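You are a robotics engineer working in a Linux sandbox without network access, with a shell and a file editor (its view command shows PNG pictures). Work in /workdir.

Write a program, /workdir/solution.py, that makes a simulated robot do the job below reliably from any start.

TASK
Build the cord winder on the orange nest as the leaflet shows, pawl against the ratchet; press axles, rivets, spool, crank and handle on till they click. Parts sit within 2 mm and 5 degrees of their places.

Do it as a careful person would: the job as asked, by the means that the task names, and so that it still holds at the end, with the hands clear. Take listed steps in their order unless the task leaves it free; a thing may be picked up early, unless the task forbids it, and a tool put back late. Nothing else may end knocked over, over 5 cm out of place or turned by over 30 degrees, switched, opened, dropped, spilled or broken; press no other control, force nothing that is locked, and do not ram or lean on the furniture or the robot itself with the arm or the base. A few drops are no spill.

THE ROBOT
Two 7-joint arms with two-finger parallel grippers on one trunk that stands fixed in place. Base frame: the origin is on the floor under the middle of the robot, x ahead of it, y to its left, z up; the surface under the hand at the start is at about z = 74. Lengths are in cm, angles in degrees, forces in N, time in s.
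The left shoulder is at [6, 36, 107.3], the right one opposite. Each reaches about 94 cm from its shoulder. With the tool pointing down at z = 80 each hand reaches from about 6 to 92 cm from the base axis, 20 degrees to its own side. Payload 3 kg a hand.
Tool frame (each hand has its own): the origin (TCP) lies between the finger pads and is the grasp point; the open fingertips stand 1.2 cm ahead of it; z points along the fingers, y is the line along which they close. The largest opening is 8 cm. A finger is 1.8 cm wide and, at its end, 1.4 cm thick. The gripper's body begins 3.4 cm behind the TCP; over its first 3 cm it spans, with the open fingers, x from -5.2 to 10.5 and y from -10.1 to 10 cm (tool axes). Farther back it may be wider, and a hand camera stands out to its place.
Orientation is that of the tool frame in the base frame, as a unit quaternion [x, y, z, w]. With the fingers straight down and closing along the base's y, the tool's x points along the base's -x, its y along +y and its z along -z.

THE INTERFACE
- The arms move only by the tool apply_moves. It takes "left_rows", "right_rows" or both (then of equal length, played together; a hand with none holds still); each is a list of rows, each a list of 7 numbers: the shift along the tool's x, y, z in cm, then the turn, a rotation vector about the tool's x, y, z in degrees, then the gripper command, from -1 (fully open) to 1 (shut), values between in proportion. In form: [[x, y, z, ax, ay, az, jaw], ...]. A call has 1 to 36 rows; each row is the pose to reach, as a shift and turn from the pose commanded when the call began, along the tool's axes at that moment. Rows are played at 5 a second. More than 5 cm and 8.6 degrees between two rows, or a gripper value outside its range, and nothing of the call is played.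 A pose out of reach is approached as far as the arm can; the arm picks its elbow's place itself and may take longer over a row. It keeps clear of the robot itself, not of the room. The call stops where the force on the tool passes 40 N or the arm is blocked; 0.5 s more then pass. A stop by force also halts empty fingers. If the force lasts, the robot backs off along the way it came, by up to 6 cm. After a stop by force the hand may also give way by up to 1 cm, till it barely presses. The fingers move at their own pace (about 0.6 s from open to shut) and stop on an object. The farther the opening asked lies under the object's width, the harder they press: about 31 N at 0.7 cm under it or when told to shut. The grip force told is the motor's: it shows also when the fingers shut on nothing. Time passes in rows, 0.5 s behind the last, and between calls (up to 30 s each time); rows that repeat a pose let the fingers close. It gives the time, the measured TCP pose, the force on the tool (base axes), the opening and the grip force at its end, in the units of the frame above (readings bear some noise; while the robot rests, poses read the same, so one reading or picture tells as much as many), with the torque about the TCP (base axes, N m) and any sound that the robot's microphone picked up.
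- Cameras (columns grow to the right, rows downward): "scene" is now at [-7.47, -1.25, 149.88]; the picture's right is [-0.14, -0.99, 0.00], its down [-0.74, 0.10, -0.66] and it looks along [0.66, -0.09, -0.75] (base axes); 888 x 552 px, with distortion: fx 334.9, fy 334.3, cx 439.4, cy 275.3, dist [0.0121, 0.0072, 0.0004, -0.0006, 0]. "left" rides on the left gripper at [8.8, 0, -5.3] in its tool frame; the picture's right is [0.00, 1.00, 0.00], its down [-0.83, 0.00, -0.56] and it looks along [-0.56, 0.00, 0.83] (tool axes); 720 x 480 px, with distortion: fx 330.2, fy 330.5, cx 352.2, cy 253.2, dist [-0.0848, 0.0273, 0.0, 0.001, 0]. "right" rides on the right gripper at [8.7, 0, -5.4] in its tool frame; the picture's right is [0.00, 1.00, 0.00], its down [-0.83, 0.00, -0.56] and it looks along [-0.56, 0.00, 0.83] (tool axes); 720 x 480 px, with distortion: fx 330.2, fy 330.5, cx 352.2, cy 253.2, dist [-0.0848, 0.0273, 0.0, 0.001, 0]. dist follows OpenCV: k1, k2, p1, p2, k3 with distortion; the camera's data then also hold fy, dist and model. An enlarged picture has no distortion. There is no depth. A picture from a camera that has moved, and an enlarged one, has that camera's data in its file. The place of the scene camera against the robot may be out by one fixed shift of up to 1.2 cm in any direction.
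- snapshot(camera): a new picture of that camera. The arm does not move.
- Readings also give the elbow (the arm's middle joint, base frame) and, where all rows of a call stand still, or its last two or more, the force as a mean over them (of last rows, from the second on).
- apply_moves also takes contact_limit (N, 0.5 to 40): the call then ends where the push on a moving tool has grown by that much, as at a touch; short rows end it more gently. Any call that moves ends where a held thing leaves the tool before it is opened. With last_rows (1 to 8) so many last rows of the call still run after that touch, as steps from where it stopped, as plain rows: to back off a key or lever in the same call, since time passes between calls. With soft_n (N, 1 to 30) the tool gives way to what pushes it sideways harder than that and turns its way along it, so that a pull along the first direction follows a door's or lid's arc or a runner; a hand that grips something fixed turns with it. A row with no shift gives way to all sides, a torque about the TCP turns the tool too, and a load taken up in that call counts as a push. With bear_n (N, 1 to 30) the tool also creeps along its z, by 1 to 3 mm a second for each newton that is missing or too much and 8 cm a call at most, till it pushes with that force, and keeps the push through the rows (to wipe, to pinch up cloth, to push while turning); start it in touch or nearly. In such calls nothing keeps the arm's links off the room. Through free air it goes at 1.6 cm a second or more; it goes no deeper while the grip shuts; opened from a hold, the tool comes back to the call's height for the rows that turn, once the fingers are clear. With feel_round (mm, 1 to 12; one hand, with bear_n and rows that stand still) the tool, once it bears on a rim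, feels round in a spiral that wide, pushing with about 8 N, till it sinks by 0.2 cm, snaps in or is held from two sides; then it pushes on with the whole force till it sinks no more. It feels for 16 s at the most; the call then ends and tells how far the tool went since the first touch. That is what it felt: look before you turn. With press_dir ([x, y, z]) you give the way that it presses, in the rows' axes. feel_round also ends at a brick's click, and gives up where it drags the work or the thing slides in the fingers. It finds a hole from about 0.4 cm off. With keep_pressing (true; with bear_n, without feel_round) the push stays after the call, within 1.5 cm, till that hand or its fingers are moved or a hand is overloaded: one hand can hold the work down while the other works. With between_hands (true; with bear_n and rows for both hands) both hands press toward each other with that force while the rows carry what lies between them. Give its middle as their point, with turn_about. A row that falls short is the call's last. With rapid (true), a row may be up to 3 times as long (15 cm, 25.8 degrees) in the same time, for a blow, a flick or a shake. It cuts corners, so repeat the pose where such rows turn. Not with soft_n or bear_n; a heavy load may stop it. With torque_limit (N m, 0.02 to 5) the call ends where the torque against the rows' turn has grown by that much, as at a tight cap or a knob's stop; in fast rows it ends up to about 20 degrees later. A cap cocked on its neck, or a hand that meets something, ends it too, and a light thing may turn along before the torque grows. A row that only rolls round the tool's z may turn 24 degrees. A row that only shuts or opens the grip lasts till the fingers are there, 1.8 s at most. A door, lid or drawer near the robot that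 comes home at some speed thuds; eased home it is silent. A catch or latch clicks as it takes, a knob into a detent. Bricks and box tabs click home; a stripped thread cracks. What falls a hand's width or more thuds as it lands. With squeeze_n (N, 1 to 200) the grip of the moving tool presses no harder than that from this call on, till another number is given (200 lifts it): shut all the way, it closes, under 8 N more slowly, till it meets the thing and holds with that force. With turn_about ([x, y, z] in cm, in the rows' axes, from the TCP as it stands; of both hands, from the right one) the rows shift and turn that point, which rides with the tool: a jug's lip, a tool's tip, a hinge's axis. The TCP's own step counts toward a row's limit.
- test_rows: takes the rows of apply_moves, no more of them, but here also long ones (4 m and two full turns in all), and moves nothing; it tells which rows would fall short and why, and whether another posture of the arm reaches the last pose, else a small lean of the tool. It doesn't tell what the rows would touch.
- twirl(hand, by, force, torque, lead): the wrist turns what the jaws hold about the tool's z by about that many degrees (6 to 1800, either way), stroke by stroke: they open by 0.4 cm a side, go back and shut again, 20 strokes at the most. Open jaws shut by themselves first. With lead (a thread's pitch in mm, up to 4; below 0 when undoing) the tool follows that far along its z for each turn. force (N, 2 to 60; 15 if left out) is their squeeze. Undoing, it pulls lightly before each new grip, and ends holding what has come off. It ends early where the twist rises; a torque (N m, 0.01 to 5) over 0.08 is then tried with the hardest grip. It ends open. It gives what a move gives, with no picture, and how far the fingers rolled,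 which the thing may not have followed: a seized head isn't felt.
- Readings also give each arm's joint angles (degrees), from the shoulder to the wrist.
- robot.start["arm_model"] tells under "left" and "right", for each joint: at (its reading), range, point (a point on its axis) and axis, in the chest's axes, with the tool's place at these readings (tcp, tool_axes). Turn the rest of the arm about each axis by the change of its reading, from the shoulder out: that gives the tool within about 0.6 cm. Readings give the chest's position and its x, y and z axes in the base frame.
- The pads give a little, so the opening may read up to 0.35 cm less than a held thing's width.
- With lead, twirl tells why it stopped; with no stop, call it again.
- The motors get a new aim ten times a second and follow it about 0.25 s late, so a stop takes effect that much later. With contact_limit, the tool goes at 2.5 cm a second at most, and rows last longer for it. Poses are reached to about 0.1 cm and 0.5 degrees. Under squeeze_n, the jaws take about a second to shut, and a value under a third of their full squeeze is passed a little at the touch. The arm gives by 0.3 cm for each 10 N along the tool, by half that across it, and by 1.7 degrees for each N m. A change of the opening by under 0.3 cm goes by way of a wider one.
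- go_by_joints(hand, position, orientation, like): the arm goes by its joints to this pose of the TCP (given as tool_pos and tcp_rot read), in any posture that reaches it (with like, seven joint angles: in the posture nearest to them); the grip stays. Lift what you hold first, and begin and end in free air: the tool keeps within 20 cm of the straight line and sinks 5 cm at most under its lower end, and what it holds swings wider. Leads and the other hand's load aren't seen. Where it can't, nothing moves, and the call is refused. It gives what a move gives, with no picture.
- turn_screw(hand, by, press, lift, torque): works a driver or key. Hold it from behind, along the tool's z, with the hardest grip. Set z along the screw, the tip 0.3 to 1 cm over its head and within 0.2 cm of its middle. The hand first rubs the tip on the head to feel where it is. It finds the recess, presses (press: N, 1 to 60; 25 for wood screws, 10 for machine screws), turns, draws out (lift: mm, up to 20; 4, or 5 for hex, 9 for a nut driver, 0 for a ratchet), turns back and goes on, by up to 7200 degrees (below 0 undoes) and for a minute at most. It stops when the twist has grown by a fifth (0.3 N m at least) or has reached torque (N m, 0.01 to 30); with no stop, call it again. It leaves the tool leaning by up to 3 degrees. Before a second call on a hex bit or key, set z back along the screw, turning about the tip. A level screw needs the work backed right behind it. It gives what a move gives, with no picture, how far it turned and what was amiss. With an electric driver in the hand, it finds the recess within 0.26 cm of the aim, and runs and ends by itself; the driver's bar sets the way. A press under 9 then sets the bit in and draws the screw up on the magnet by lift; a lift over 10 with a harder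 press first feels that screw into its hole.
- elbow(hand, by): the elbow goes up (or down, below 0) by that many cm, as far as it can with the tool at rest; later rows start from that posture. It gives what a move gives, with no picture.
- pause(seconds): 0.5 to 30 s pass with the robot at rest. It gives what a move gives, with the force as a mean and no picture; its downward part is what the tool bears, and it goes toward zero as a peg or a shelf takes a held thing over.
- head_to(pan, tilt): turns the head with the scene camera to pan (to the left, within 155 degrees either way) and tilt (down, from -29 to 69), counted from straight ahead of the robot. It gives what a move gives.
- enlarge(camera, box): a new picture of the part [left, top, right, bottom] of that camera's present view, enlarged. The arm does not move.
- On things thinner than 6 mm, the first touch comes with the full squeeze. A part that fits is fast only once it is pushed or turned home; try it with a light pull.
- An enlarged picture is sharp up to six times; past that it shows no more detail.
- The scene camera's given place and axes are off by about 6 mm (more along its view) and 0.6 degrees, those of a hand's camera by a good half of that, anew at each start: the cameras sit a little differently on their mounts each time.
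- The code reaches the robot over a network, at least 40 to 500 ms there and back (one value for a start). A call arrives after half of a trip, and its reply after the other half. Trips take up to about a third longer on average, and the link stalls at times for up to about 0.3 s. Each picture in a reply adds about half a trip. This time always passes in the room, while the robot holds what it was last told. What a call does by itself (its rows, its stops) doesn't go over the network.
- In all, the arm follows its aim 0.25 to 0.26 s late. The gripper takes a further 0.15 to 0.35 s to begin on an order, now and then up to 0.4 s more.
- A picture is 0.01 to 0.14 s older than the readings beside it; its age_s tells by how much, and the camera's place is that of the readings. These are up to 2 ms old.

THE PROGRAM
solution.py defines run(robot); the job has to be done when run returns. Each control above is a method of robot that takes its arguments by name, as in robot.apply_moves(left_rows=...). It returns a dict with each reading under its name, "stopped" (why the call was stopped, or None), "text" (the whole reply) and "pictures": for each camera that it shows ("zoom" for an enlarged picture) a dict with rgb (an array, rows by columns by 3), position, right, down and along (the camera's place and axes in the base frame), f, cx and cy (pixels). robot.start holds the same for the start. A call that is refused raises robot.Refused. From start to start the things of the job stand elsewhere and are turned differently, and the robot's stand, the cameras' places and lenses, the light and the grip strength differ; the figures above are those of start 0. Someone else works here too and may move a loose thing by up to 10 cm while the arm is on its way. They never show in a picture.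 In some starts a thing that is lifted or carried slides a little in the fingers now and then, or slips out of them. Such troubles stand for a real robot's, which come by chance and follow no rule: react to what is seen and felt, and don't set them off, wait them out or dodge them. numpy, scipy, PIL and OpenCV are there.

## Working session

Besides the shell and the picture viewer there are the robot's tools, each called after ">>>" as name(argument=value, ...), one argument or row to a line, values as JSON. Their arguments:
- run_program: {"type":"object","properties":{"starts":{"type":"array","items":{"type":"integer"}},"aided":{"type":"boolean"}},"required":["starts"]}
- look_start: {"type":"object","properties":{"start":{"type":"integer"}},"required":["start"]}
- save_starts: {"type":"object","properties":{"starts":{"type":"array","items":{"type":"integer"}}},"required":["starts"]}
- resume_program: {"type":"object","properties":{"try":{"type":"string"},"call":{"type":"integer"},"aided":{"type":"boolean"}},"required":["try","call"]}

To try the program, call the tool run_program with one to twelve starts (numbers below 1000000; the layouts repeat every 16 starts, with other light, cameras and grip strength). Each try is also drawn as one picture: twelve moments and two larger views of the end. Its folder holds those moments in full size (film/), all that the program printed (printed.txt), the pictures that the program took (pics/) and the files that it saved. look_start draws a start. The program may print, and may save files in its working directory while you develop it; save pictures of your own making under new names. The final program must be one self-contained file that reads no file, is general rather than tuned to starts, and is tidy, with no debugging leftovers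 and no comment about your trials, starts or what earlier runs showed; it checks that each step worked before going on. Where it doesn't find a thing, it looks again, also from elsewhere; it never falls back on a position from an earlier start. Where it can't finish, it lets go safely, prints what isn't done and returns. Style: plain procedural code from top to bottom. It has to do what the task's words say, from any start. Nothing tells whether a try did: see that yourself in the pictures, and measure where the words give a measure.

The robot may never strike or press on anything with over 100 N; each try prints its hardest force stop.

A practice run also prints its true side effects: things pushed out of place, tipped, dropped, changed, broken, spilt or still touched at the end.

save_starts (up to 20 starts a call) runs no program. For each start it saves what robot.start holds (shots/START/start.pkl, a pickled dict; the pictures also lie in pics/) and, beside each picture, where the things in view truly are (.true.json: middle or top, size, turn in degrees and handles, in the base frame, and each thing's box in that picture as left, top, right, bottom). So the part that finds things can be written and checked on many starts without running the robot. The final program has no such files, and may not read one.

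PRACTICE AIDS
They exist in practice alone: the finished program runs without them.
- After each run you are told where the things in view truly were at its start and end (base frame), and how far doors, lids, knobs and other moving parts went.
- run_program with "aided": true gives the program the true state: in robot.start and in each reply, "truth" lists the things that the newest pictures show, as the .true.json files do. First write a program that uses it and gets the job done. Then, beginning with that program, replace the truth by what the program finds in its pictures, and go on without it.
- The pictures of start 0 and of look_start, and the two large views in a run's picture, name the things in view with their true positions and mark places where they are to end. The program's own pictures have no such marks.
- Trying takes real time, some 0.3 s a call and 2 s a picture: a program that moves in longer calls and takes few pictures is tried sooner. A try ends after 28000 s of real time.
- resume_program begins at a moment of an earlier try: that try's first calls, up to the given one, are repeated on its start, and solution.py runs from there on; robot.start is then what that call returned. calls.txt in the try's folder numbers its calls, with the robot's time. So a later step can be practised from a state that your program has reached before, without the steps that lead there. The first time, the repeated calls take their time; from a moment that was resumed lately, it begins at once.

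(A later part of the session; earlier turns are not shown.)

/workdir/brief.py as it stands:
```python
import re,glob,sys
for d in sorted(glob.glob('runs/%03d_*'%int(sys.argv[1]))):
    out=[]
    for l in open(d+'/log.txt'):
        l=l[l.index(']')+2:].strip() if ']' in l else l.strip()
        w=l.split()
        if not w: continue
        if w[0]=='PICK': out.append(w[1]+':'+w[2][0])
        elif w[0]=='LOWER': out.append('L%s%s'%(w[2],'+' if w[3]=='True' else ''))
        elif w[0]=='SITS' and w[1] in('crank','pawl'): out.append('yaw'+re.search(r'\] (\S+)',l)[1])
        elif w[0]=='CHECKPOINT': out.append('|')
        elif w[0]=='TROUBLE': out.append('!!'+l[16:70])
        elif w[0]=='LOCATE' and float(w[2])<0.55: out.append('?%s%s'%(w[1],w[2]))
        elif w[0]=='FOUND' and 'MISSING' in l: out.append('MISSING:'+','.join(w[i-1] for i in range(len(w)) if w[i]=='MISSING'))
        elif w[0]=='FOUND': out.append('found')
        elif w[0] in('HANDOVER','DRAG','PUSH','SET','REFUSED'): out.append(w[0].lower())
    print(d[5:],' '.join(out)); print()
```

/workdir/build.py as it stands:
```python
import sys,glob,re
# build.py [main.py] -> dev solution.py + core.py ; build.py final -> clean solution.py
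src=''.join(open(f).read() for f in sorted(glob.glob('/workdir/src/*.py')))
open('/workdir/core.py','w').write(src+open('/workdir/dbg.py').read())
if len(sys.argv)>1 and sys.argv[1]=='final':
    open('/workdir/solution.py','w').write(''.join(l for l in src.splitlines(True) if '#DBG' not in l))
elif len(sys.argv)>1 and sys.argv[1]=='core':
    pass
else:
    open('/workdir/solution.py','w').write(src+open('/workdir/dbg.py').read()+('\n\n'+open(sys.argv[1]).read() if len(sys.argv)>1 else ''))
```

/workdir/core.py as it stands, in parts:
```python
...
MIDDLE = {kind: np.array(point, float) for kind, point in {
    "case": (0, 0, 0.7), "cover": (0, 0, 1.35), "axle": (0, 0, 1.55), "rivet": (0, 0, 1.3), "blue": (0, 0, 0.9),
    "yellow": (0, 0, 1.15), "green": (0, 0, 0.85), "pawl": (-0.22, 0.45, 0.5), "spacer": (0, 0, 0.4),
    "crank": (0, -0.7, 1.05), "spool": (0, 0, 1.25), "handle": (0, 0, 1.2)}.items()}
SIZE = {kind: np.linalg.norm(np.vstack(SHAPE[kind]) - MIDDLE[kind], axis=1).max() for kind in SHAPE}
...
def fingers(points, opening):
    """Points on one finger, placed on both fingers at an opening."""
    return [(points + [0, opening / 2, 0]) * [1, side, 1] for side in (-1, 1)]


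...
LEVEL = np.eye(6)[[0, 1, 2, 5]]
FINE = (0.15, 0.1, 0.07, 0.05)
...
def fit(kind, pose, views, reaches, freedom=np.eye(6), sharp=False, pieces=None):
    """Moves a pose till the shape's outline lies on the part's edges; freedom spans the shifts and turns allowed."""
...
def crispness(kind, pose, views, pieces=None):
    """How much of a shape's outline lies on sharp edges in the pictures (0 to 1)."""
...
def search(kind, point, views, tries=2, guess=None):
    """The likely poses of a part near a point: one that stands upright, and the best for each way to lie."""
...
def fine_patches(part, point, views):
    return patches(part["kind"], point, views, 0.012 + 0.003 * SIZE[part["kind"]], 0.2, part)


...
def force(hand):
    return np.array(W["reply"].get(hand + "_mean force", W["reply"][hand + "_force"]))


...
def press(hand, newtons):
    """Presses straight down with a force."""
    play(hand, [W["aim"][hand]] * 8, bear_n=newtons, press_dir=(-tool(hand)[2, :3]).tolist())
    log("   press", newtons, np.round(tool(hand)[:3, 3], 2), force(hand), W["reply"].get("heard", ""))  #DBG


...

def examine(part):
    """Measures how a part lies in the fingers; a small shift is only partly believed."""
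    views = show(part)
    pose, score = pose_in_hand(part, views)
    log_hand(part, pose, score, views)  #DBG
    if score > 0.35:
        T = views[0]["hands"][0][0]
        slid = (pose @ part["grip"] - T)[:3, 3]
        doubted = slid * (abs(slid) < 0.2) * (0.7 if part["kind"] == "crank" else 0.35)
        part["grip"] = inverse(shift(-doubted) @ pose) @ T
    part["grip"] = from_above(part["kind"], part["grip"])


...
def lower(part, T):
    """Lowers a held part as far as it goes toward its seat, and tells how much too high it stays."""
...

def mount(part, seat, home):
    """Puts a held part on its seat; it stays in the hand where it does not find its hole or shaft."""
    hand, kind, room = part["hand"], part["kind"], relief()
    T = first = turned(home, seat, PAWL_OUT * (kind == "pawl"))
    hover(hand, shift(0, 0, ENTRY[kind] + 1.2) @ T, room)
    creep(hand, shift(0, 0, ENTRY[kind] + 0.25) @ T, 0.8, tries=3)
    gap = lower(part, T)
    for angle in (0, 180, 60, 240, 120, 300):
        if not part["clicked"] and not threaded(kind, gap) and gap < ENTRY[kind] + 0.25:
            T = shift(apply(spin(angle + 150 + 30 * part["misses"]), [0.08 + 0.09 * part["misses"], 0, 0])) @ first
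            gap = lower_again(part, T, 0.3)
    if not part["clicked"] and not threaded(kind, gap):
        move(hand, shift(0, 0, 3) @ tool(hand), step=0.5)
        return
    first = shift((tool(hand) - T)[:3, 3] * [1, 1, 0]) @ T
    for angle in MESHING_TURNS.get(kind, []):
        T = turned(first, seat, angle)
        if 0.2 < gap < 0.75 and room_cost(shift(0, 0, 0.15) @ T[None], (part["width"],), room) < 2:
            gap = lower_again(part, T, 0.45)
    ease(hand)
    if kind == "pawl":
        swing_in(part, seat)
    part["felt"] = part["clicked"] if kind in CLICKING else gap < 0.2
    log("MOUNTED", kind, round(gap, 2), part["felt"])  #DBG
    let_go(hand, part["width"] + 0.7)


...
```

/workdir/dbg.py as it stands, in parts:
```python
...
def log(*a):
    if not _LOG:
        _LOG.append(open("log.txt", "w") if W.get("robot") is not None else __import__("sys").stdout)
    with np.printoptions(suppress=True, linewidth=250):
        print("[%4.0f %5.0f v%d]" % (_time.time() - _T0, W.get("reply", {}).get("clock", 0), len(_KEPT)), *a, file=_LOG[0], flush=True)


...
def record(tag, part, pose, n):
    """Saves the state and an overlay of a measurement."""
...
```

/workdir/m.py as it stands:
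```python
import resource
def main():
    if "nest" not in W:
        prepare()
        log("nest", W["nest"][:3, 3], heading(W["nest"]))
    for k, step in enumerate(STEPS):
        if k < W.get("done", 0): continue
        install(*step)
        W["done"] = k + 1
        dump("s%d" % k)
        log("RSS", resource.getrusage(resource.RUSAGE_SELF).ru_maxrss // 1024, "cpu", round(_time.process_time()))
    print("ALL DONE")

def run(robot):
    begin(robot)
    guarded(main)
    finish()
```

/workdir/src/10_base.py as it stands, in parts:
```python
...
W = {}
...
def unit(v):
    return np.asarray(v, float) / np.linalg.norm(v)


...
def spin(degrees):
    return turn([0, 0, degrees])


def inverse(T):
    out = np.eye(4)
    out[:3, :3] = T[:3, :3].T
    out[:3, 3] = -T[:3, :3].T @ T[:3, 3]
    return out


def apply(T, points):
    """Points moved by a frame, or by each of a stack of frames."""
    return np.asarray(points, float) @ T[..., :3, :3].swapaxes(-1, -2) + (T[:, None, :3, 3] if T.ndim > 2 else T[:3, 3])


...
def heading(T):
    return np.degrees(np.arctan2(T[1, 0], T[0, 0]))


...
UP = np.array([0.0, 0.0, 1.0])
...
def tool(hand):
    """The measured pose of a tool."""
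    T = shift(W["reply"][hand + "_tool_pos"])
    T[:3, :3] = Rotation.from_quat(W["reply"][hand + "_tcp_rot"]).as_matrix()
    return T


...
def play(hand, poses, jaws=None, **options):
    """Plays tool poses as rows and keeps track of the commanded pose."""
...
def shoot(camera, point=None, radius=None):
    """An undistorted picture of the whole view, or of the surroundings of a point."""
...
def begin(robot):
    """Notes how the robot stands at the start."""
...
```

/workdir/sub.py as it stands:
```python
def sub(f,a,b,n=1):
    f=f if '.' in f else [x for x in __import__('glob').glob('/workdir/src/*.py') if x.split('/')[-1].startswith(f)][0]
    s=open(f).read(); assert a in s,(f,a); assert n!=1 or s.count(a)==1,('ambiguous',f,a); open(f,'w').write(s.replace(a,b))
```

```bash
cd /workdir && sed -n 76,165p src/37_inspect.py; sed -n 1,100p src/33_room.py; cat sub.py runmock.sh
```

```text
def rings_seen(views, pose, rings, upward=1):
    """How clearly the pictures show round holes, given as (middle, radius), in a face of a part."""
    angles = np.arange(24) * np.pi / 12
    circle, steps = np.c_[np.cos(angles), np.sin(angles), 0 * angles], [0]
    for view in views:
        for middle, radius in rings:
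            if angle_between(pose[:3, 2] * upward, view["T"][:3, 3] - apply(pose, middle)) < 62:
                inner, outer = (sample(view["smooth"], project(view, apply(pose, middle + circle * (radius + side))))
                                for side in (-0.12, 0.12))
                steps.append(np.linalg.norm(np.median(inner / (outer + 1e-3), 0) - 1))
    return np.sum(steps) / max(len(steps) - 1, 1)


def right_way_round(kind, pose, views):
    """Tells by its holes which way round a part lies whose outline is much the same both ways."""
    if kind in ("case", "cover"):
        rings = [((*at, 0.95), 0.3) for at in BOSSES] if kind == "case" else [((*at, 2.7), r) for at, r in HOLES[:4]]
        log("ends", kind, [round(rings_seen(views, pose @ spin(angle), rings), 3) for angle in (0, 180)])  #DBG
        return max((pose, pose @ spin(180)), key=lambda way: rings_seen(views, way, rings))
    if kind not in BORE and kind != "spacer":
        return pose
    over = pose @ shift(0, 0, HEIGHT[kind]) @ turn([180, 0, 0])
    if kind == "spacer":
        return min((pose, over), key=tilt_of)
    bores = [rings_seen(views, way, [((0, 0, 0), BORE[kind])], -1) for way in (pose, over)]
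    log("bores", kind, np.round(bores, 3), round(tilt_of(pose)))  #DBG
    if max(bores) > 0.15:
        return (pose, over)[np.argmax(bores)]
    return pose if 60 < tilt_of(pose) < 120 and max(bores) == 0 else min((pose, over), key=tilt_of)


def squared(pose):
    """The pose of a round part, turned about its axis so that grips come level and in line with the plates."""
    x, y, _ = (W["nest"][:3, 0] if abs(pose[2, 2]) > 0.9995 else UP) @ pose[:3, :3]
    return pose @ spin(np.degrees(np.arctan2(y, x)))


def fit_teeth(kind, pose, views, freedom):
    """The pose of a gear, with its teeth where the pictures show them; other parts stay as they are."""
    if kind not in TOOTHED:
        return pose
    shares = np.arange(6) / 6
    scores = [agreement(kind, pose @ spin(share * PITCH[kind]), views, TOOTHED[kind]) for share in shares]
    pose = pose @ spin(np.angle(np.exp(2j * np.pi * shares) @ scores) / (2 * np.pi) * PITCH[kind])
    return fit(kind, pose, views, FINE, freedom, True, TOOTHED[kind])


def pinion_phase(pose, views):
    """The pose of the yellow gear, turned by whole ratchet teeth so that its pinion lies as the pictures show it."""
    angles, wave = np.arange(280) * 2 * np.pi / 280, 0
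    ring = apply(pose, np.c_[1.03 * np.cos(angles), 1.03 * np.sin(angles), np.full(280, 1.28)])
    for view in views:
        hidden = paint(np.zeros(view["like"].shape, np.uint8), view, [rod(0.75, 1.3, 3.7)], pose, 1)
        shade = sample(view["smooth"], project(view, ring))[:, :2].sum(1)
        shade = shade - ndimage.uniform_filter1d(shade, 20, mode="wrap")
        shade = np.clip(shade, -2, 2) * (sample(hidden, project(view, ring)) == 0)
        wave += shade @ np.exp(14j * (angles - np.pi / 2))
    return pose @ spin(max(np.arange(8) * PITCH["yellow"],
                           key=lambda angle: np.real(wave * np.exp(-14j * np.radians(angle)))))


def fine_patches(part, point, views):
    return patches(part["kind"], point, views, 0.012 + 0.003 * SIZE[part["kind"]], 0.2, part)


def measure(part, views, hanging):
    """The pose of a part near its last known place, or hanging on its shaft, and how well the worst picture agrees."""
    kind = part["kind"]
    rough = patches(kind, middle_of(part), views, 0.03 + 0.004 * SIZE[kind], but=part)
    poses = search(kind, middle_of(part), rough, 3, part["pose"])
    poses[0] = max([poses[0]] + [fit(kind, pose, rough, (0.3, 0.2, 0.2), LEVEL, True) for pose in hanging],
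                   key=lambda pose: merit(kind, pose, rough))
    fine = fine_patches(part, apply(likeliest(kind, poses, rough)[1], MIDDLE[kind]), views)
    poses = [fit(kind, pose, fine, FINE, np.eye(6) if k else LEVEL, True) for k, pose in enumerate(poses)]
    pose = likeliest(kind, poses, fine)[1]
    resting = fit(kind, settled(kind, pose), fine, FINE, FLAT, True)
    drop = abs(apply(resting, SKIN[kind]) - apply(pose, SKIN[kind]))[:, 2].max()
    rests = drop < 0.25 and implausibility(kind, resting) < 0.1
    pose = right_way_round(kind, resting if rests else pose, fine)
    if kind in ROUND:
        pose = fit_teeth(kind, squared(pose), fine, FLAT if rests else np.eye(6))
    if kind == "yellow":
        pose = pinion_phase(pose, fine)
    part["fine"] = fine  #DBG
    return pose, min([merit(kind, pose, [view]) for view in fine if abs(view["like"]).mean() > 0.2], default=0)


# ---------------------------------------------------------------- room to move in

def cells(points):
    """Where points lie in the maps of the bench, which have cells of 1 mm."""
    index = np.clip(((points[..., :2] - [19.95, -75.05]) * 10).astype(np.int32), 0, [999, 1499])
    return index[..., 0], index[..., 1]


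def map_ground():
    """The heights of the table and of all that is fixed, with both leaflets; the bench ends on the right and behind."""
    nest, ground = W["nest"], np.full((1000, 1500), W["table"], np.float32)
    for piece in [NEST, *TRAYS, *OTHER_KIT, *PINS]:
        corners = apply(nest, piece)
        cv2.fillConvexPoly(ground, cv2.convexHull(np.stack(cells(corners)[::-1], -1)), corners[:, 2].max())
    x, y = 20 + np.arange(1000)[:, None] / 10, np.arange(1500) / 10 - 75
    for board in (W["board"], nest @ OTHER_LEAFLET):
        along, normal, _, foot = board[:3].T
        slope = foot[2] - ((x - foot[0] + 0.5) * normal[0] + (y - foot[1]) * normal[1]) / normal[2]
        within = abs((x - foot[0]) * along[0] + (y - foot[1]) * along[1]) < 21.6
        ground = np.maximum(ground, np.minimum(slope, W["table"] + 32) * within)
    W["ground"] = np.float32(np.where((y < nest[1, 3] - 57) | (x > nest[0, 3] + 42), 200, ground))


def relief(but=None, margins=(0.1, 0.2, 0.4, 0.8, 1.5), but_kind=None):
    """The heights of everything on the bench, widened by each of the margins."""
    heights = W["ground"].copy()
    for part in W["parts"]:
        if part is not but and part["kind"] != but_kind and part["pose"] is not None and "hand" not in part:
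            points = apply(part["pose"], SKIN[part["kind"]])
            np.maximum.at(heights, cells(points), points[:, 2])
    return {margin: cv2.dilate(heights, cv2.getStructuringElement(cv2.MORPH_ELLIPSE, (int(20 * margin) + 1,) * 2))
            for margin in margins}


def headroom(points, heights):
    """How far the lowest of some points stays over a map of heights."""
    return (points[..., 2] - heights[cells(points)]).min(-1)


def bulk(hand):
    """Points on a gripper and on what it holds, in the frame of the tool."""
    part = held(hand)
    load = [apply(inverse(part["grip"]), SKIN[part["kind"]][::7])] if part else []
    return np.vstack([gripper_skin(width_of(hand))] + load)


def gap_between(points, others):
    return min(cKDTree(others).query(points, distance_upper_bound=6)[0].min(), 6)


def way_is_free(hand, A, B, room):
    """Whether the way by the joints from A to B passes over everything and clear of the other hand."""
    start, end = posture(hand, A, 3), posture(hand, B, 3)
    if start is None or end is None:
        return False
    stations = [start] + route(hand, start, end)
    way = np.vstack([np.linspace(a, b, 3 + int(np.abs(b - a).max() / 6)) for a, b in zip(stations, stations[1:])])
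    own, other = bulk(hand)[::2], apply(tool(OTHER[hand]), bulk(OTHER[hand])[::2])
    points = np.vstack([apply(arm_frames(hand, joints)[0], own) for joints in way])
    return headroom(points, room[1.5]) > (2 if held(hand) else 1.2) and gap_between(points, other) > 1.5


def go(hand, T, room=None):
    """Takes a tool to a pose in free air, over whatever is in the way."""
    room, here = room or relief(), W["aim"][hand]
    for rise in (0, 2, 4, 6, 9, 12, 16, 22, 30):
        height = min(here[2, 3], T[2, 3]) + rise
        A, B = (shift(0, 0, max(height - end[2, 3], 0)) @ end for end in (here, T))
        if way_is_free(hand, A, B, room):
            if A[2, 3] > here[2, 3] + 0.05:
                move(hand, A)
            travel(hand, B)
            if B[2, 3] > T[2, 3] + 0.05:
                travel(hand, T)
            return
    raise Trouble("the hand finds no free way")


def hover(hand, T, room):
    """Takes a tool to the lowest pose over a given one at which it is still clear of everything."""
    T = T.copy()
    while headroom(apply(T, bulk(hand)), room[1.5]) < 2.3 and T[2, 3] < W["table"] + 40:
        T[2, 3] += 0.3
    park(OTHER[hand], go)
    go(hand, T, room)
    return T


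def set_jaws(hand, opening):
    """Opens or shuts a gripper where it is."""
    if opening != W["opening"][hand]:
        play(hand, [W["aim"][hand]] * 2, [opening] * 2)
def sub(f,a,b,n=1):
    f=f if '.' in f else [x for x in __import__('glob').glob('/workdir/src/*.py') if x.split('/')[-1].startswith(f)][0]
    s=open(f).read(); assert a in s,(f,a); assert n!=1 or s.count(a)==1,('ambiguous',f,a); open(f,'w').write(s.replace(a,b))
#!/bin/bash
# runmock.sh layouts... (two at a time), output in /tmp/mock.txt
rm -f /tmp/mock.txt; echo "$@" | tr ' ' '\n' | OMP_NUM_THREADS=1 OPENBLAS_NUM_THREADS=1 xargs -P2 -I{} sh -c 'timeout 500 python3 mock.py {} >> /tmp/mock.txt 2>&1'
```

```bash
cd /workdir && cat > e.py <<'EOF'
from sub import sub
sub('70','''def mount(part, seat, home):''','''def has_twisted(crank):
    """Whether the hand's camera shows that the crank, which nothing guides into line, has turned in the fingers."""
    pose = tool(crank["hand"]) @ inverse(crank["grip"])
    point = apply(pose, MIDDLE["crank"])
    fine = fine_patches(crank, point, [shoot(crank["hand"], point, SIZE["crank"] + 1.5)])
    seen = max((fit("crank", pose @ spin(angle), fine, (0.2,) + FINE, LEVEL, True) for angle in (0, -6, 6, -12, 12)),
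               key=lambda way: crispness("crank", way, fine))
    crank["fine"] = fine; log("TWIST", round(heading(inverse(pose) @ seen), 1), np.round((inverse(pose) @ seen)[:3, 3], 2), round(crispness("crank", seen, fine), 2), round(crispness("crank", pose, fine), 2)); record("twist", crank, seen, 1)  #DBG
    return abs(heading(inverse(pose) @ seen)) > 3


def mount(part, seat, home):''')
sub('70','''    gap = lower(part, T)
    for angle in (0, 180''','''    if kind == "crank" and part["misses"] > 1: has_twisted(part)  #DBG
    gap = np.inf if kind == "crank" and part["misses"] == 1 and has_twisted(part) else lower(part, T)
    for angle in (0, 180''')
sub('70','''    examine(part)
    home =''','''    examine(part)
    if part["kind"] == "crank" and seat is not None and part["misses"] == 0 and "inject" in W: part["grip"] = spin(W["inject"]) @ part["grip"]; log("INJECTED", W["inject"])  #DBG
    home =''')
sub('60','''    """Presses straight down with a force."""
    play(hand, [W["aim"][hand]] * 8, bear_n=newtons, press_dir=(-tool(hand)[2, :3]).tolist())''','''    """Presses down with a force, and a little toward the shoulder because the loaded arm gives outward."""
    inward = unit((W["shoulder"][hand] - tool(hand)[:3, 3]) * [1, 1, 0])
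    play(hand, [W["aim"][hand]] * 8, bear_n=newtons, press_dir=(unit(0.05 * inward - UP) @ tool(hand)[:3, :3]).tolist())''')
s=open('m.py').read()
s=s.replace('''def run(robot):
    begin(robot)
''','''def run(robot):
    begin(robot)
    W["inject"] = [-11, -7, -4.5, 0, 5, 9][int(abs(robot.start["pictures"]["scene"]["f"]) * 1000) % 6]
''')
open('m2.py','w').write(s)
EOF
python3 e.py && python3 build.py m2.py && awk 'length>120 && !/#DBG/' src/*.py; grep -n "press_dir\|def enlarge\|def shoot\|shoot" mock.py | head; cat e2.py | head -3; python3 - <<'EOF'
import re,glob,numpy as np
# lateral force along the direction to the shoulder, in presses
R=[]
for f in glob.glob('/workdir/runs/02[89]_start*/log.txt')+glob.glob('/workdir/runs/03[01]_start*/log.txt'):
    k=None
    for l in open(f):
        m=re.search(r'seating (\w+)',l)
        if m: k=m.group(1)
        m=re.search(r"play (\w+) 8 \{'bear_n': (\d+).*?\} (\[.*?\]) miss.* F (\[.*?\])",l)
        if m:
            p=np.array(eval(m.group(3)));F=np.array(eval(m.group(4)))
            d=np.array([6,36 if m.group(1)=='left' else -36])-p[:2]; d/=np.linalg.norm(d)
            R.append((k,int(m.group(2)),F[:2]@d,F[0]*d[1]-F[1]*d[0],F[2]))
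for k in set(r[:2] for r in R):
    a=np.array([r[2:] for r in R if r[:2]==k]); print(k,len(a),a.mean(0).round(1),a.std(0).round(1))
EOF
```

```text
47:C.shoot=lambda cam,*a:{'hands':[(tool(cam),0)],'camera':cam}
import re,glob,numpy as np
for f in sorted(glob.glob('runs/02[89]_start*/log.txt')+glob.glob('runs/03[01]_start*/log.txt')):
    L=open(f).read().split('\n'); out=[]; cur=None
('rivet', 16) 96 [ 4.4 -0.1 15.8] [2.1 1.  1.3]
('crank', 23) 1 [ 6.4  0.4 21.3] [0. 0. 0.]
('crank', 16) 6 [ 2.3 -0.6 14.7] [0.4 0.7 1.4]
('cover', 30) 1 [ 9.9 -0.7 31.5] [0. 0. 0.]
('cover', 23) 1 [ 4.7 -0.6 22.9] [0. 0. 0.]
('case', 30) 1 [10.8 -0.  28.8] [0. 0. 0.]
('cover', 16) 1 [ 4.9 -0.1 16. ] [0. 0. 0.]
('case', 16) 1 [ 2.6  1.6 14.9] [0. 0. 0.]
('case', 23) 1 [ 7.8 -0.3 23.6] [0. 0. 0.]
('rivet', 23) 2 [ 3.3 -1.  23. ] [0.9 1.4 0.6]
('crank', 30) 1 [ 8.1  0.2 28.5] [0. 0. 0.]
('axle', 16) 96 [ 4.9 -0.1 15.8] [1.8 1.1 0.9]
```

```bash
cd /workdir && sed -i 's/^C.shoot=lambda cam/C.has_twisted=lambda p:False\nC.shoot=lambda cam/' mock.py && python3 -c "import ast;ast.parse(open('solution.py').read())"
```

```text
(no output)
```

>>> run_program(
  starts=[112,114,118,123,124,125],
  aided=true,
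)

```text
start 112: the program ran to its end; ended at 2880 s after 2037 calls; force stops 1, the hardest at 40 N; side effects: none; picture: runs/032_start112/film.png
truly, at the start (base frame, cm): white gear case middle [75.5, 9.5, 75.7], turned -104.0 degrees; clear gear cover middle [75.2, -14.7, 75.3], turned 114.0 degrees; blue drive gear middle [61.5, -4.7, 77.0], turned -58.0 degrees; green idler gear middle [63.2, -24.6, 75.8], turned 115.0 degrees; yellow ratchet gear middle [56.6, -37.0, 76.4], turned -129.0 degrees; long black pawl middle [65.1, 23.7, 75.9], turned -92.0 degrees; brass spacer middle [49.9, 11.7, 74.4], turned -148.0 degrees; brass spacer middle [57.9, 4.8, 75.6], turned -85.0 degrees; steel axle middle [52.2, 7.2, 75.7], turned -171.0 degrees; steel axle middle [77.0, 22.5, 75.7], turned 107.0 degrees; steel axle middle [73.2, 27.4, 75.7], turned -6.0 degrees; steel axle middle [50.8, -5.3, 75.7], turned -164.0 degrees; black push rivet middle [68.2, 28.8, 74.9], turned 39.0 degrees; black push rivet middle [45.3, 19.4, 74.9], turned -146.0 degrees; black push rivet middle [57.1, -14.5, 74.9], turned 73.0 degrees; black push rivet middle [45.6, 27.7, 74.9], turned 61.0 degrees
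truly, at the end (base frame, cm): white gear case middle [59.1, -3.5, 76.9], turned -90.0 degrees; clear gear cover middle [59.1, -3.5, 77.6], turned -90.0 degrees; blue drive gear middle [59.1, 0.9, 78.2], turned -33.0 degrees; green idler gear middle [59.1, -2.3, 77.0], turned -173.0 degrees; yellow ratchet gear middle [59.1, -5.3, 78.2], turned 88.0 degrees; long black pawl middle [59.1, -7.7, 77.0], turned -89.0 degrees; brass spacer middle [58.3, -8.1, 78.1], turned 164.0 degrees; brass spacer middle [59.1, -2.3, 78.1], turned -53.0 degrees; steel axle middle [59.1, 0.9, 77.3], turned 161.0 degrees; steel axle middle [59.1, -5.3, 77.3], turned 89.0 degrees; steel axle middle [58.2, -8.1, 77.3], turned -50.0 degrees; steel axle middle [59.1, -2.3, 77.3], turned -148.0 degrees; black push rivet middle [57.1, -10.5, 78.9], turned 86.0 degrees; black push rivet middle [60.9, -10.5, 78.9], turned -148.0 degrees; black push rivet middle [61.0, 3.5, 78.9], turned 106.0 degrees; black push rivet middle [57.2, 3.5, 78.9], turned 78.0 degrees
ALL DONE

start 114: the program ran to its end; ended at 2546 s after 1827 calls; force stops 0; side effects: none; picture: runs/032_start114/film.png
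truly, at the start (base frame, cm): white gear case middle [81.6, 10.4, 75.7], turned -80.0 degrees; clear gear cover middle [82.8, -11.1, 75.3], turned -91.0 degrees; blue drive gear middle [77.5, -28.4, 75.8], turned 3.0 degrees; green idler gear middle [47.6, -1.5, 74.6], turned 2.0 degrees; yellow ratchet gear middle [69.7, -24.9, 77.0], turned -119.0 degrees; long black pawl middle [69.9, 26.7, 75.9], turned 27.0 degrees; brass spacer middle [49.6, 5.2, 74.4], turned 135.0 degrees; brass spacer middle [52.9, -7.6, 74.4], turned 3.0 degrees; steel axle middle [50.0, 26.2, 75.7], turned 10.0 degrees; steel axle middle [57.4, 1.4, 75.7], turned -7.0 degrees; steel axle middle [56.1, 10.5, 75.7], turned 115.0 degrees; steel axle middle [79.9, 25.8, 75.7], turned -81.0 degrees; black push rivet middle [60.4, -10.7, 74.9], turned 154.0 degrees; black push rivet middle [56.4, 4.7, 74.9], turned 4.0 degrees; black push rivet middle [87.4, 32.8, 74.9], turned -176.0 degrees; black push rivet middle [46.4, 3.6, 74.9], turned 83.0 degrees
truly, at the end (base frame, cm): white gear case middle [64.0, 1.6, 76.9], turned -90.0 degrees; clear gear cover middle [64.0, 1.6, 77.6], turned -90.0 degrees; blue drive gear middle [64.0, 6.0, 78.2], turned -6.0 degrees; green idler gear middle [64.0, 2.8, 77.0], turned -6.0 degrees; yellow ratchet gear middle [64.0, -0.2, 78.2], turned -91.0 degrees; long black pawl middle [64.0, -2.6, 77.0], turned -89.0 degrees; brass spacer middle [64.0, 2.8, 78.1], turned -177.0 degrees; brass spacer middle [63.2, -3.0, 78.1], turned -1.0 degrees; steel axle middle [64.0, -0.2, 77.3], turned -18.0 degrees; steel axle middle [64.0, 6.0, 77.3], turned -20.0 degrees; steel axle middle [64.0, 2.8, 77.3], turned 71.0 degrees; steel axle middle [63.2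, -3.0, 77.3], turned -108.0 degrees; black push rivet middle [65.9, -5.4, 78.8], turned 123.0 degrees; black push rivet middle [65.9, 8.6, 78.9], turned -72.0 degrees; black push rivet middle [62.1, -5.4, 78.9], turned 138.0 degrees; black push rivet middle [62.1, 8.6, 78.9], turned 124.0 degrees
ALL DONE

start 118: the program ran to its end; ended at 2231 s after 1512 calls; force stops 0; side effects: none; picture: runs/032_start118/film.png
truly, at the start (base frame, cm): white gear case middle [72.1, -7.9, 75.7], turned 91.0 degrees; clear gear cover middle [81.4, -20.1, 75.3], turned -82.0 degrees; blue drive gear middle [55.4, -24.6, 75.8], turned 19.0 degrees; green idler gear middle [54.4, -38.9, 74.6], turned 74.0 degrees; yellow ratchet gear middle [63.1, -13.1, 77.0], turned -23.0 degrees; long black pawl middle [51.2, 24.5, 74.7], turned -52.0 degrees; brass spacer middle [62.6, 26.2, 74.4], turned 56.0 degrees; brass spacer middle [72.0, 15.7, 75.6], turned 99.0 degrees; steel axle middle [84.4, -6.6, 75.7], turned -101.0 degrees; steel axle middle [76.9, 12.3, 75.7], turned -107.0 degrees; steel axle middle [55.2, -7.7, 75.7], turned -16.0 degrees; steel axle middle [60.5, -20.5, 74.9], turned 27.0 degrees; black push rivet middle [82.5, -3.2, 74.9], turned -104.0 degrees; black push rivet middle [56.8, 10.0, 74.9], turned 20.0 degrees; black push rivet middle [80.7, 12.0, 74.9], turned 71.0 degrees; black push rivet middle [72.7, 24.2, 74.9], turned -21.0 degrees
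truly, at the end (base frame, cm): white gear case middle [64.1, -8.5, 76.9], turned -91.0 degrees; clear gear cover middle [64.1, -8.5, 77.6], turned -91.0 degrees; blue drive gear middle [64.1, -4.1, 78.2], turned 16.0 degrees; green idler gear middle [64.1, -7.3, 77.0], turned 118.0 degrees; yellow ratchet gear middle [64.0, -10.3, 78.2], turned 87.0 degrees; long black pawl middle [64.0, -12.7, 77.0], turned -90.0 degrees; brass spacer middle [63.2, -13.1, 78.1], turned -5.0 degrees; brass spacer middle [64.1, -7.3, 78.1], turned 53.0 degrees; steel axle middle [64.0, -10.3, 77.3], turned -72.0 degrees; steel axle middle [63.2, -13.1, 77.3], turned -154.0 degrees; steel axle middle [64.1, -4.1, 77.3], turned -2.0 degrees; steel axle middle [64.1, -7.3, 77.3], turned -1.0 degrees; black push rivet middle [65.9, -15.5, 79.0], turned -89.0 degrees; black push rivet middle [66.1, -1.5, 78.9], turned -72.0 degrees; black push rivet middle [62.3, -1.5, 78.9], turned 86.0 degrees; black push rivet middle [62.1, -15.5, 78.9], turned -65.0 degrees
ALL DONE

start 123: the program ran to its end; ended at 2420 s after 1734 calls; force stops 1, the hardest at 40 N; side effects: none; picture: runs/032_start123/film.png
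truly, at the start (base frame, cm): white gear case middle [85.6, -0.4, 75.7], turned -75.0 degrees; clear gear cover middle [85.0, -18.9, 75.3], turned -101.0 degrees; blue drive gear middle [67.2, -45.2, 75.8], turned -163.0 degrees; green idler gear middle [66.4, -29.3, 75.8], turned -161.0 degrees; yellow ratchet gear middle [73.2, -33.7, 77.0], turned 36.0 degrees; long black pawl middle [84.1, 25.3, 74.7], turned 49.0 degrees; brass spacer middle [88.4, 15.3, 74.4], turned -68.0 degrees; brass spacer middle [56.4, 18.2, 74.4], turned 24.0 degrees; steel axle middle [76.3, -5.0, 74.4], turned -69.0 degrees; steel axle middle [53.5, -1.7, 75.7], turned 127.0 degrees; steel axle middle [61.8, -1.2, 74.4], turned 109.0 degrees; steel axle middle [53.9, 22.2, 75.7], turned -41.0 degrees; black push rivet middle [70.2, 25.5, 74.9], turned 128.0 degrees; black push rivet middle [61.6, -6.9, 74.9], turned 118.0 degrees; black push rivet middle [72.9, -19.9, 74.9], turned -78.0 degrees; black push rivet middle [59.2, 9.9, 74.9], turned 179.0 degrees
truly, at the end (base frame, cm): white gear case middle [69.0, -8.5, 76.9], turned -90.0 degrees; clear gear cover middle [69.0, -8.5, 77.6], turned -90.0 degrees; blue drive gear middle [68.9, -4.1, 78.2], turned -139.0 degrees; green idler gear middle [69.0, -7.3, 77.1], turned -145.0 degrees; yellow ratchet gear middle [69.0, -10.3, 78.2], turned 88.0 degrees; long black pawl middle [69.0, -12.7, 77.0], turned -90.0 degrees; brass spacer middle [68.2, -13.1, 78.1], turned -53.0 degrees; brass spacer middle [69.0, -7.3, 78.1], turned 7.0 degrees; steel axle middle [69.0, -4.1, 77.3], turned -77.0 degrees; steel axle middle [69.0, -7.3, 77.3], turned 77.0 degrees; steel axle middle [68.2, -13.1, 77.3], turned -79.0 degrees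; black push rivet middle [67.1, -15.5, 78.8], turned 40.0 degrees; black push rivet middle [70.9, -1.5, 78.9], turned 163.0 degrees; black push rivet middle [70.9, -15.5, 78.9], turned -123.0 degrees; black push rivet middle [67.1, -1.5, 78.9], turned -150.0 degrees; spool of red cord middle [69.0, -10.3, 80.3], turned -4.0 degrees
ALL DONE

start 124: the program ran to its end; ended at 2725 s after 1490 calls; force stops 0; side effects: none; picture: runs/032_start124/film.png
truly, at the start (base frame, cm): white gear case middle [75.9, 13.5, 75.7], turned -83.0 degrees; clear gear cover middle [76.4, -6.5, 75.3], turned -73.0 degrees; blue drive gear middle [77.3, -25.9, 75.8], turned -39.0 degrees; green idler gear middle [58.8, -2.8, 75.8], turned 106.0 degrees; yellow ratchet gear middle [51.3, -14.2, 76.4], turned -26.0 degrees; long black pawl middle [64.1, 21.1, 75.9], turned 138.0 degrees; brass spacer middle [41.3, 30.9, 74.4], turned -119.0 degrees; brass spacer middle [54.1, 13.6, 74.4], turned 83.0 degrees; steel axle middle [76.2, 25.8, 75.7], turned -37.0 degrees; steel axle middle [67.5, -0.8, 75.7], turned -142.0 degrees; steel axle middle [49.6, 1.4, 75.7], turned -12.0 degrees; steel axle middle [64.4, 3.7, 75.7], turned -171.0 degrees; black push rivet middle [85.5, 26.2, 74.9], turned 126.0 degrees; black push rivet middle [39.7, 23.6, 74.9], turned 68.0 degrees; black push rivet middle [69.2, 8.9, 74.9], turned 36.0 degrees; black push rivet middle [41.3, 17.7, 74.9], turned -146.0 degrees
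truly, at the end (base frame, cm): white gear case middle [58.9, 1.5, 76.9], turned -89.0 degrees; clear gear cover middle [58.9, 1.5, 77.6], turned -89.0 degrees; blue drive gear middle [58.8, 5.9, 78.3], turned 19.0 degrees; green idler gear middle [58.8, 2.7, 77.0], turned 147.0 degrees; yellow ratchet gear middle [58.9, -0.3, 78.2], turned 91.0 degrees; long black pawl middle [59.0, -2.7, 77.0], turned -89.0 degrees; brass spacer middle [58.1, -3.2, 78.1], turned -133.0 degrees; brass spacer middle [58.8, 2.7, 78.1], turned 115.0 degrees; steel axle middle [58.1, -3.1, 77.3], turned -70.0 degrees; steel axle middle [58.9, 2.7, 77.3], turned -159.0 degrees; steel axle middle [58.9, -0.3, 77.3], turned -13.0 degrees; steel axle middle [58.8, 5.9, 77.3], turned 112.0 degrees; black push rivet middle [57.1, -5.5, 78.8], turned 116.0 degrees; black push rivet middle [56.9, 8.5, 78.9], turned 86.0 degrees; black push rivet middle [60.7, 8.5, 78.8], turned -10.0 degrees; black push rivet middle [60.9, -5.5, 78.9], turned -161.0 degrees
ALL DONE

start 125: the program ran to its end; ended at 2645 s after 1683 calls; force stops 0; side effects: none; picture: runs/032_start125/film.png
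truly, at the start (base frame, cm): white gear case middle [84.9, 15.7, 75.7], turned 78.0 degrees; clear gear cover middle [87.5, -13.9, 75.3], turned -86.0 degrees; blue drive gear middle [59.5, -1.9, 75.8], turned 1.0 degrees; green idler gear middle [67.9, -8.3, 75.8], turned 20.0 degrees; yellow ratchet gear middle [76.1, -41.6, 75.8], turned 65.0 degrees; long black pawl middle [50.8, 12.8, 74.7], turned -38.0 degrees; brass spacer middle [74.3, 23.6, 75.6], turned 164.0 degrees; brass spacer middle [73.0, 28.5, 74.6], turned 0.0 degrees; steel axle middle [60.9, 18.7, 75.7], turned 48.0 degrees; steel axle middle [76.4, -7.5, 75.7], turned 101.0 degrees; steel axle middle [80.5, -4.7, 75.7], turned 149.0 degrees; steel axle middle [67.0, 31.7, 75.7], turned -130.0 degrees; black push rivet middle [80.6, -8.1, 74.9], turned -54.0 degrees; black push rivet middle [55.5, 32.5, 74.9], turned 80.0 degrees; black push rivet middle [58.8, -16.4, 74.9], turned 123.0 degrees; black push rivet middle [70.5, 9.1, 74.9], turned 97.0 degrees
truly, at the end (base frame, cm): white gear case middle [69.0, -3.4, 76.9], turned -90.0 degrees; clear gear cover middle [69.0, -3.4, 77.6], turned -90.0 degrees; blue drive gear middle [68.9, 1.0, 78.2], turned 16.0 degrees; green idler gear middle [69.0, -2.2, 77.0], turned 63.0 degrees; yellow ratchet gear middle [69.0, -5.2, 78.2], turned 90.0 degrees; long black pawl middle [69.0, -7.6, 77.0], turned -89.0 degrees; brass spacer middle [69.0, -2.2, 78.1], turned 77.0 degrees; brass spacer middle [68.1, -8.0, 78.1], turned -78.0 degrees; steel axle middle [69.0, -5.2, 77.3], turned -12.0 degrees; steel axle middle [69.0, 1.0, 77.3], turned 175.0 degrees; steel axle middle [69.0, -2.2, 77.3], turned 132.0 degrees; steel axle middle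 [68.2, -8.0, 77.3], turned -146.0 degrees; black push rivet middle [70.9, -10.4, 78.9], turned -86.0 degrees; black push rivet middle [67.1, -10.4, 78.9], turned -9.0 degrees; black push rivet middle [67.1, 3.6, 78.9], turned -161.0 degrees; black push rivet middle [70.9, 3.6, 78.9], turned 98.0 degrees
ALL DONE
```

```bash
cd /workdir && python3 brief.py 032 | sed 's/ L-\?0\.[01][0-9]\?/ ok/g' | fold -w 250; for s in 112 114 118 123 124 125; do echo "== $s"; grep -h "INJECTED\|TWIST\|IN HAND crank\|SITS crank\|LOWER crank" runs/032_start$s/log.txt | cut -c18-130; done; sed -i "s#runs/02\[89\]_start\*/log.txt')+glob.glob('runs/03\[01\]_start#runs/032_start#" e2.py; python3 e2.py
```

```text
032_start112 found blue:r set spacer:r set case:l set case:l ok | axle:l ok+ | axle:r ok+ | axle:l ok+ | axle:l ok+ | blue:r ok | ?yellow-0.0 MISSING:yellow found yellow:r ok | pawl:l ok yaw1.0 | green:r ok | yaw0.7 yaw8.9 spacer:r spacer:r ok | spac
er:l ok | cover:r !!'the cover slipped out of the fingers') found ?cover0.41 found cover:r L0.3 push | rivet:r handover ok+ | rivet:l ok+ | rivet:l ok+ | rivet:l ok+ | crank:l set crank:l set crank:l crank:l set !!'the crank slipped out of the finger
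s') found crank:r handover set crank:r set crank:r set crank:r set crank:l ok+ yaw-0.4 | spool:r ok+ | handle:r ok+ |

032_start114 found spool:r set case:l set case:l ok | axle:l ok+ | axle:l ok+ | axle:l ok+ | axle:l ok+ | blue:r ok | yellow:r L0.32 | pawl:l !!'the pawl slipped out of the fingers') found pawl:l set pawl:r ok yaw1.4 | green:l ok | yaw1.0 yaw7.0 spac
er:l ok | spacer:r ok | drag cover:r ok | rivet:l ok+ | rivet:r ok+ | rivet:l ok+ | rivet:l ok+ | crank:r set crank:l set crank:l set crank:l set crank:l set crank:r set crank:l set crank:l ok+ yaw-2.4 | spool:l ok+ | handle:l ok+ |

032_start118 found yellow:r set case:r set case:r ok | axle:r ok+ | axle:l handover L-0.23+ | axle:r ok+ | axle:l ok+ | blue:r ok | yellow:r ok | pawl:l ok yaw-0.1 | green:r ok | yaw-0.2 yaw7.6 spacer:l ok | spacer:l spacer:l ok | drag ?cover0.5 foun
d cover:r ok | rivet:l ok+ | rivet:r ok+ | rivet:l ok+ | rivet:l ok+ | crank:r ok+ yaw0.8 | spool:r ok+ | handle:l ok+ |

032_start123 found case:l set case:r ok | axle:r axle:r handover ok+ | axle:l handover ok+ | axle:r ok+ | axle:l ok+ | blue:r ok | yellow:r ok | pawl:l set pawl:r !!'the pawl slipped out of the fingers') found pawl:r ok yaw1.0 | green:r ok | yaw-0.4 
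yaw7.7 spacer:l !!'the spacer slipped out of the fingers') MISSING:spacer found spacer:l ok | spacer:l spacer:l set spacer:r ok | cover:r L1.98 ok | rivet:r ok+ | rivet:r ok+ | rivet:l ok+ | rivet:l ok+ | crank:r ok+ yaw-1.0 | spool:r ok+ | handle:l 
ok+ |

032_start124 found green:r set case:l set case:r ok | axle:l ok+ | axle:l ok+ | axle:l ok+ | axle:l ok+ | blue:r ok | yellow:r ok | pawl:l ok yaw0.3 | green:l ok | yaw1.1 yaw8.9 spacer:l ok | spacer:l ok | cover:l ok | rivet:l ok+ | rivet:l ok+ | riv
et:l ok+ | rivet:l set rivet:r ok+ | crank:r ok+ yaw0.0 | spool:r ok+ | handle:l ok+ |

032_start125 found green:r set spool:l set case:l set case:r ok | axle:r ok+ | axle:r ok+ | axle:l ok+ | axle:l ok+ | blue:r ok | yellow:r ok | pawl:r ok yaw1.8 | green:r ok | yaw-0.1 yaw5.9 spacer:l ok | spacer:l handover set spacer:r set spacer:r o
k | drag cover:r set cover:r ok | rivet:l ok+ | rivet:r ok+ | rivet:r ok+ | rivet:l ok+ | crank:r set crank:l ok+ yaw-0.1 | spool:r ok+ | handle:l ok+ |

== 112
 IN HAND crank score 0.95 moved(tool) [-0.009 -0.057 -0.017] [ 0.2  0.  -0.1] 
 INJECTED -11
 IN HAND crank score 0.96 moved(tool) [ 0.117 -0.002 -0.068] [-0.2  3.2  1. ] 
 INJECTED -11
 IN HAND crank score 0.95 moved(tool) [ 0.153 -0.014 -0.085] [-1.3  2.7 -0.3] 
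 INJECTED -11
 IN HAND crank score 0.93 moved(tool) [ 0.011 -0.021 -0.085] [ 0.1 -0.   0. ] 
 INJECTED -11
 IN HAND crank score 0.94 moved(tool) [-0.018  0.113 -0.027] [-0.4 -0.   0.1] 
 INJECTED -11
 IN HAND crank score 0.96 moved(tool) [ 0.136 -0.04  -0.075] [-0.4  3.1 -2.1] 
 INJECTED -11
 IN HAND crank score 0.95 moved(tool) [ 0.142  0.018 -0.144] [-1.   2.9  0.9] 
 INJECTED -11
 IN HAND crank score 0.96 moved(tool) [ 0.108 -0.019  0.014] [ 0.   0.  -0.3] 
 INJECTED -11
 TWIST -11.1 [-0.    0.01 -0.05] 1.0 0.61
 IN HAND crank score 0.96 moved(tool) [ 0.082  0.127 -0.003] [-0.  -0.  10.3] 
 TWIST -0.8 [-0.    0.01 -0.04] 1.0 0.99
 LOWER crank 0.01 True
 SITS crank [ 0.01  0.   -0.02] -0.4 agree 0.91 crisp 0.91 
== 114
 IN HAND crank score 0.94 moved(tool) [-0.068  0.045 -0.053] [ 0.  -0.  -1.3] 
 INJECTED -11
 IN HAND crank score 0.95 moved(tool) [ 0.119 -0.003 -0.117] [-2.2  2.9  0.9] 
 INJECTED -11
 IN HAND crank score 0.95 moved(tool) [ 0.112  0.008 -0.075] [-4.1  1.7  3.1] 
 INJECTED -11
 IN HAND crank score 0.95 moved(tool) [ 0.166 -0.019 -0.146] [-3.4  3.9  3. ] 
 INJECTED -11
 IN HAND crank score 0.96 moved(tool) [ 0.065  0.043 -0.067] [-1.9  2.4  1.6] 
 INJECTED -11
 IN HAND crank score 0.95 moved(tool) [-0.02   0.009 -0.068] [ 0.1  0.  -0.2] 
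 INJECTED -11
 IN HAND crank score 0.95 moved(tool) [ 0.093  0.    -0.1  ] [-2.9  2.   2.2] 
 INJECTED -11
 IN HAND crank score 0.9 moved(tool) [ 0.137  0.016 -0.028] [ 0.1  0.  -0.5] 
 INJECTED -11
 TWIST -11.2 [-0.02  0.06 -0.04] 0.99 0.62
 IN HAND crank score 0.89 moved(tool) [ 0.08   0.15  -0.065] [-0.9  1.6  9.2] 
 TWIST -2.7 [ 0.    0.05 -0.07] 0.99 0.87
 LOWER crank 0.01 True
 SITS crank [-0.06  0.03 -0.02] -2.4 agree 0.92 crisp 0.91 
== 118
 IN HAND crank score 0.95 moved(tool) [ 0.044 -0.008 -0.069] [ 0.   0.  -0.5] 
 INJECTED 5
 TWIST 5.2 [-0.06  0.    0.02] 1.0 0.72
 IN HAND crank score 0.95 moved(tool) [ 0.054 -0.067 -0.001] [ 0.   0.  -4.5] 
 TWIST 0.5 [-0.03 -0.01  0.03] 1.0 0.99
 LOWER crank -0.04 True
 SITS crank [ 0.01  0.08 -0.04] 0.8 agree 0.93 crisp 0.95 
== 123
 IN HAND crank score 0.95 moved(tool) [ 0.087 -0.031 -0.028] [ 0.   0.  -1.4] 
 INJECTED 5
 TWIST 4.2 [ 0.03 -0.01  0.03] 1.0 0.67
 IN HAND crank score 0.95 moved(tool) [ 0.079 -0.062 -0.031] [ 0.   0.  -5.3] 
 TWIST -0.9 [ 0.03  0.01 -0.04] 1.0 1.0
 LOWER crank 0.03 True
 SITS crank [ 0.08  0.03 -0.01] -1.0 agree 0.93 crisp 0.94 
== 124
 IN HAND crank score 0.95 moved(tool) [-0.008 -0.037 -0.068] [0.  0.  0.8] 
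 INJECTED -4.5
 TWIST -4.1 [ 0.01 -0.03  0.  ] 0.99 0.69
 IN HAND crank score 0.95 moved(tool) [-0.037 -0.074 -0.031] [0.  0.  4.7] 
 TWIST 0.5 [ 0.02 -0.03 -0.04] 0.99 0.98
 LOWER crank 0.01 True
 SITS crank [-0.01  0.03 -0.02] 0.0 agree 0.93 crisp 0.94 
== 125
 IN HAND crank score 0.95 moved(tool) [ 0.096 -0.04  -0.069] [ 0.  -0.  -1.5] 
 INJECTED -4.5
 IN HAND crank score 0.95 moved(tool) [ 0.087 -0.019 -0.124] [-0.2  3.  -0.1] 
 INJECTED -4.5
 TWIST -3.5 [-0.02 -0.04  0.07] 1.0 0.73
 IN HAND crank score 0.95 moved(tool) [ 0.037  0.045 -0.071] [0.2 0.  4. ] 
 TWIST 0.2 [ 0.   -0.06  0.09] 1.0 0.99
 LOWER crank -0.02 True
 SITS crank [ 0.01  0.04 -0.03] -0.1 agree 0.93 crisp 0.94 
032_start112 -2,+1 | +0,+3 | -3,+2 | -4,+3    crank ['-0.4']
032_start114 -4,+1 | -3,-1 | -2,+0 | -2,+2    crank ['-2.4']
032_start118 -1,-0 | -3,-0 | -4,+4 | -3,+2    crank ['0.8']
032_start123 -4,-3 | -6,-1 | -3,+1 | -2,+0    crank ['-1.0']
032_start124 -3,+3 | -4,+2 | -4,+2 | -5,-3    crank ['0.0']
032_start125 -3,+1 | -1,-4 | -6,-5 | -2,+1    crank ['-0.1']
```

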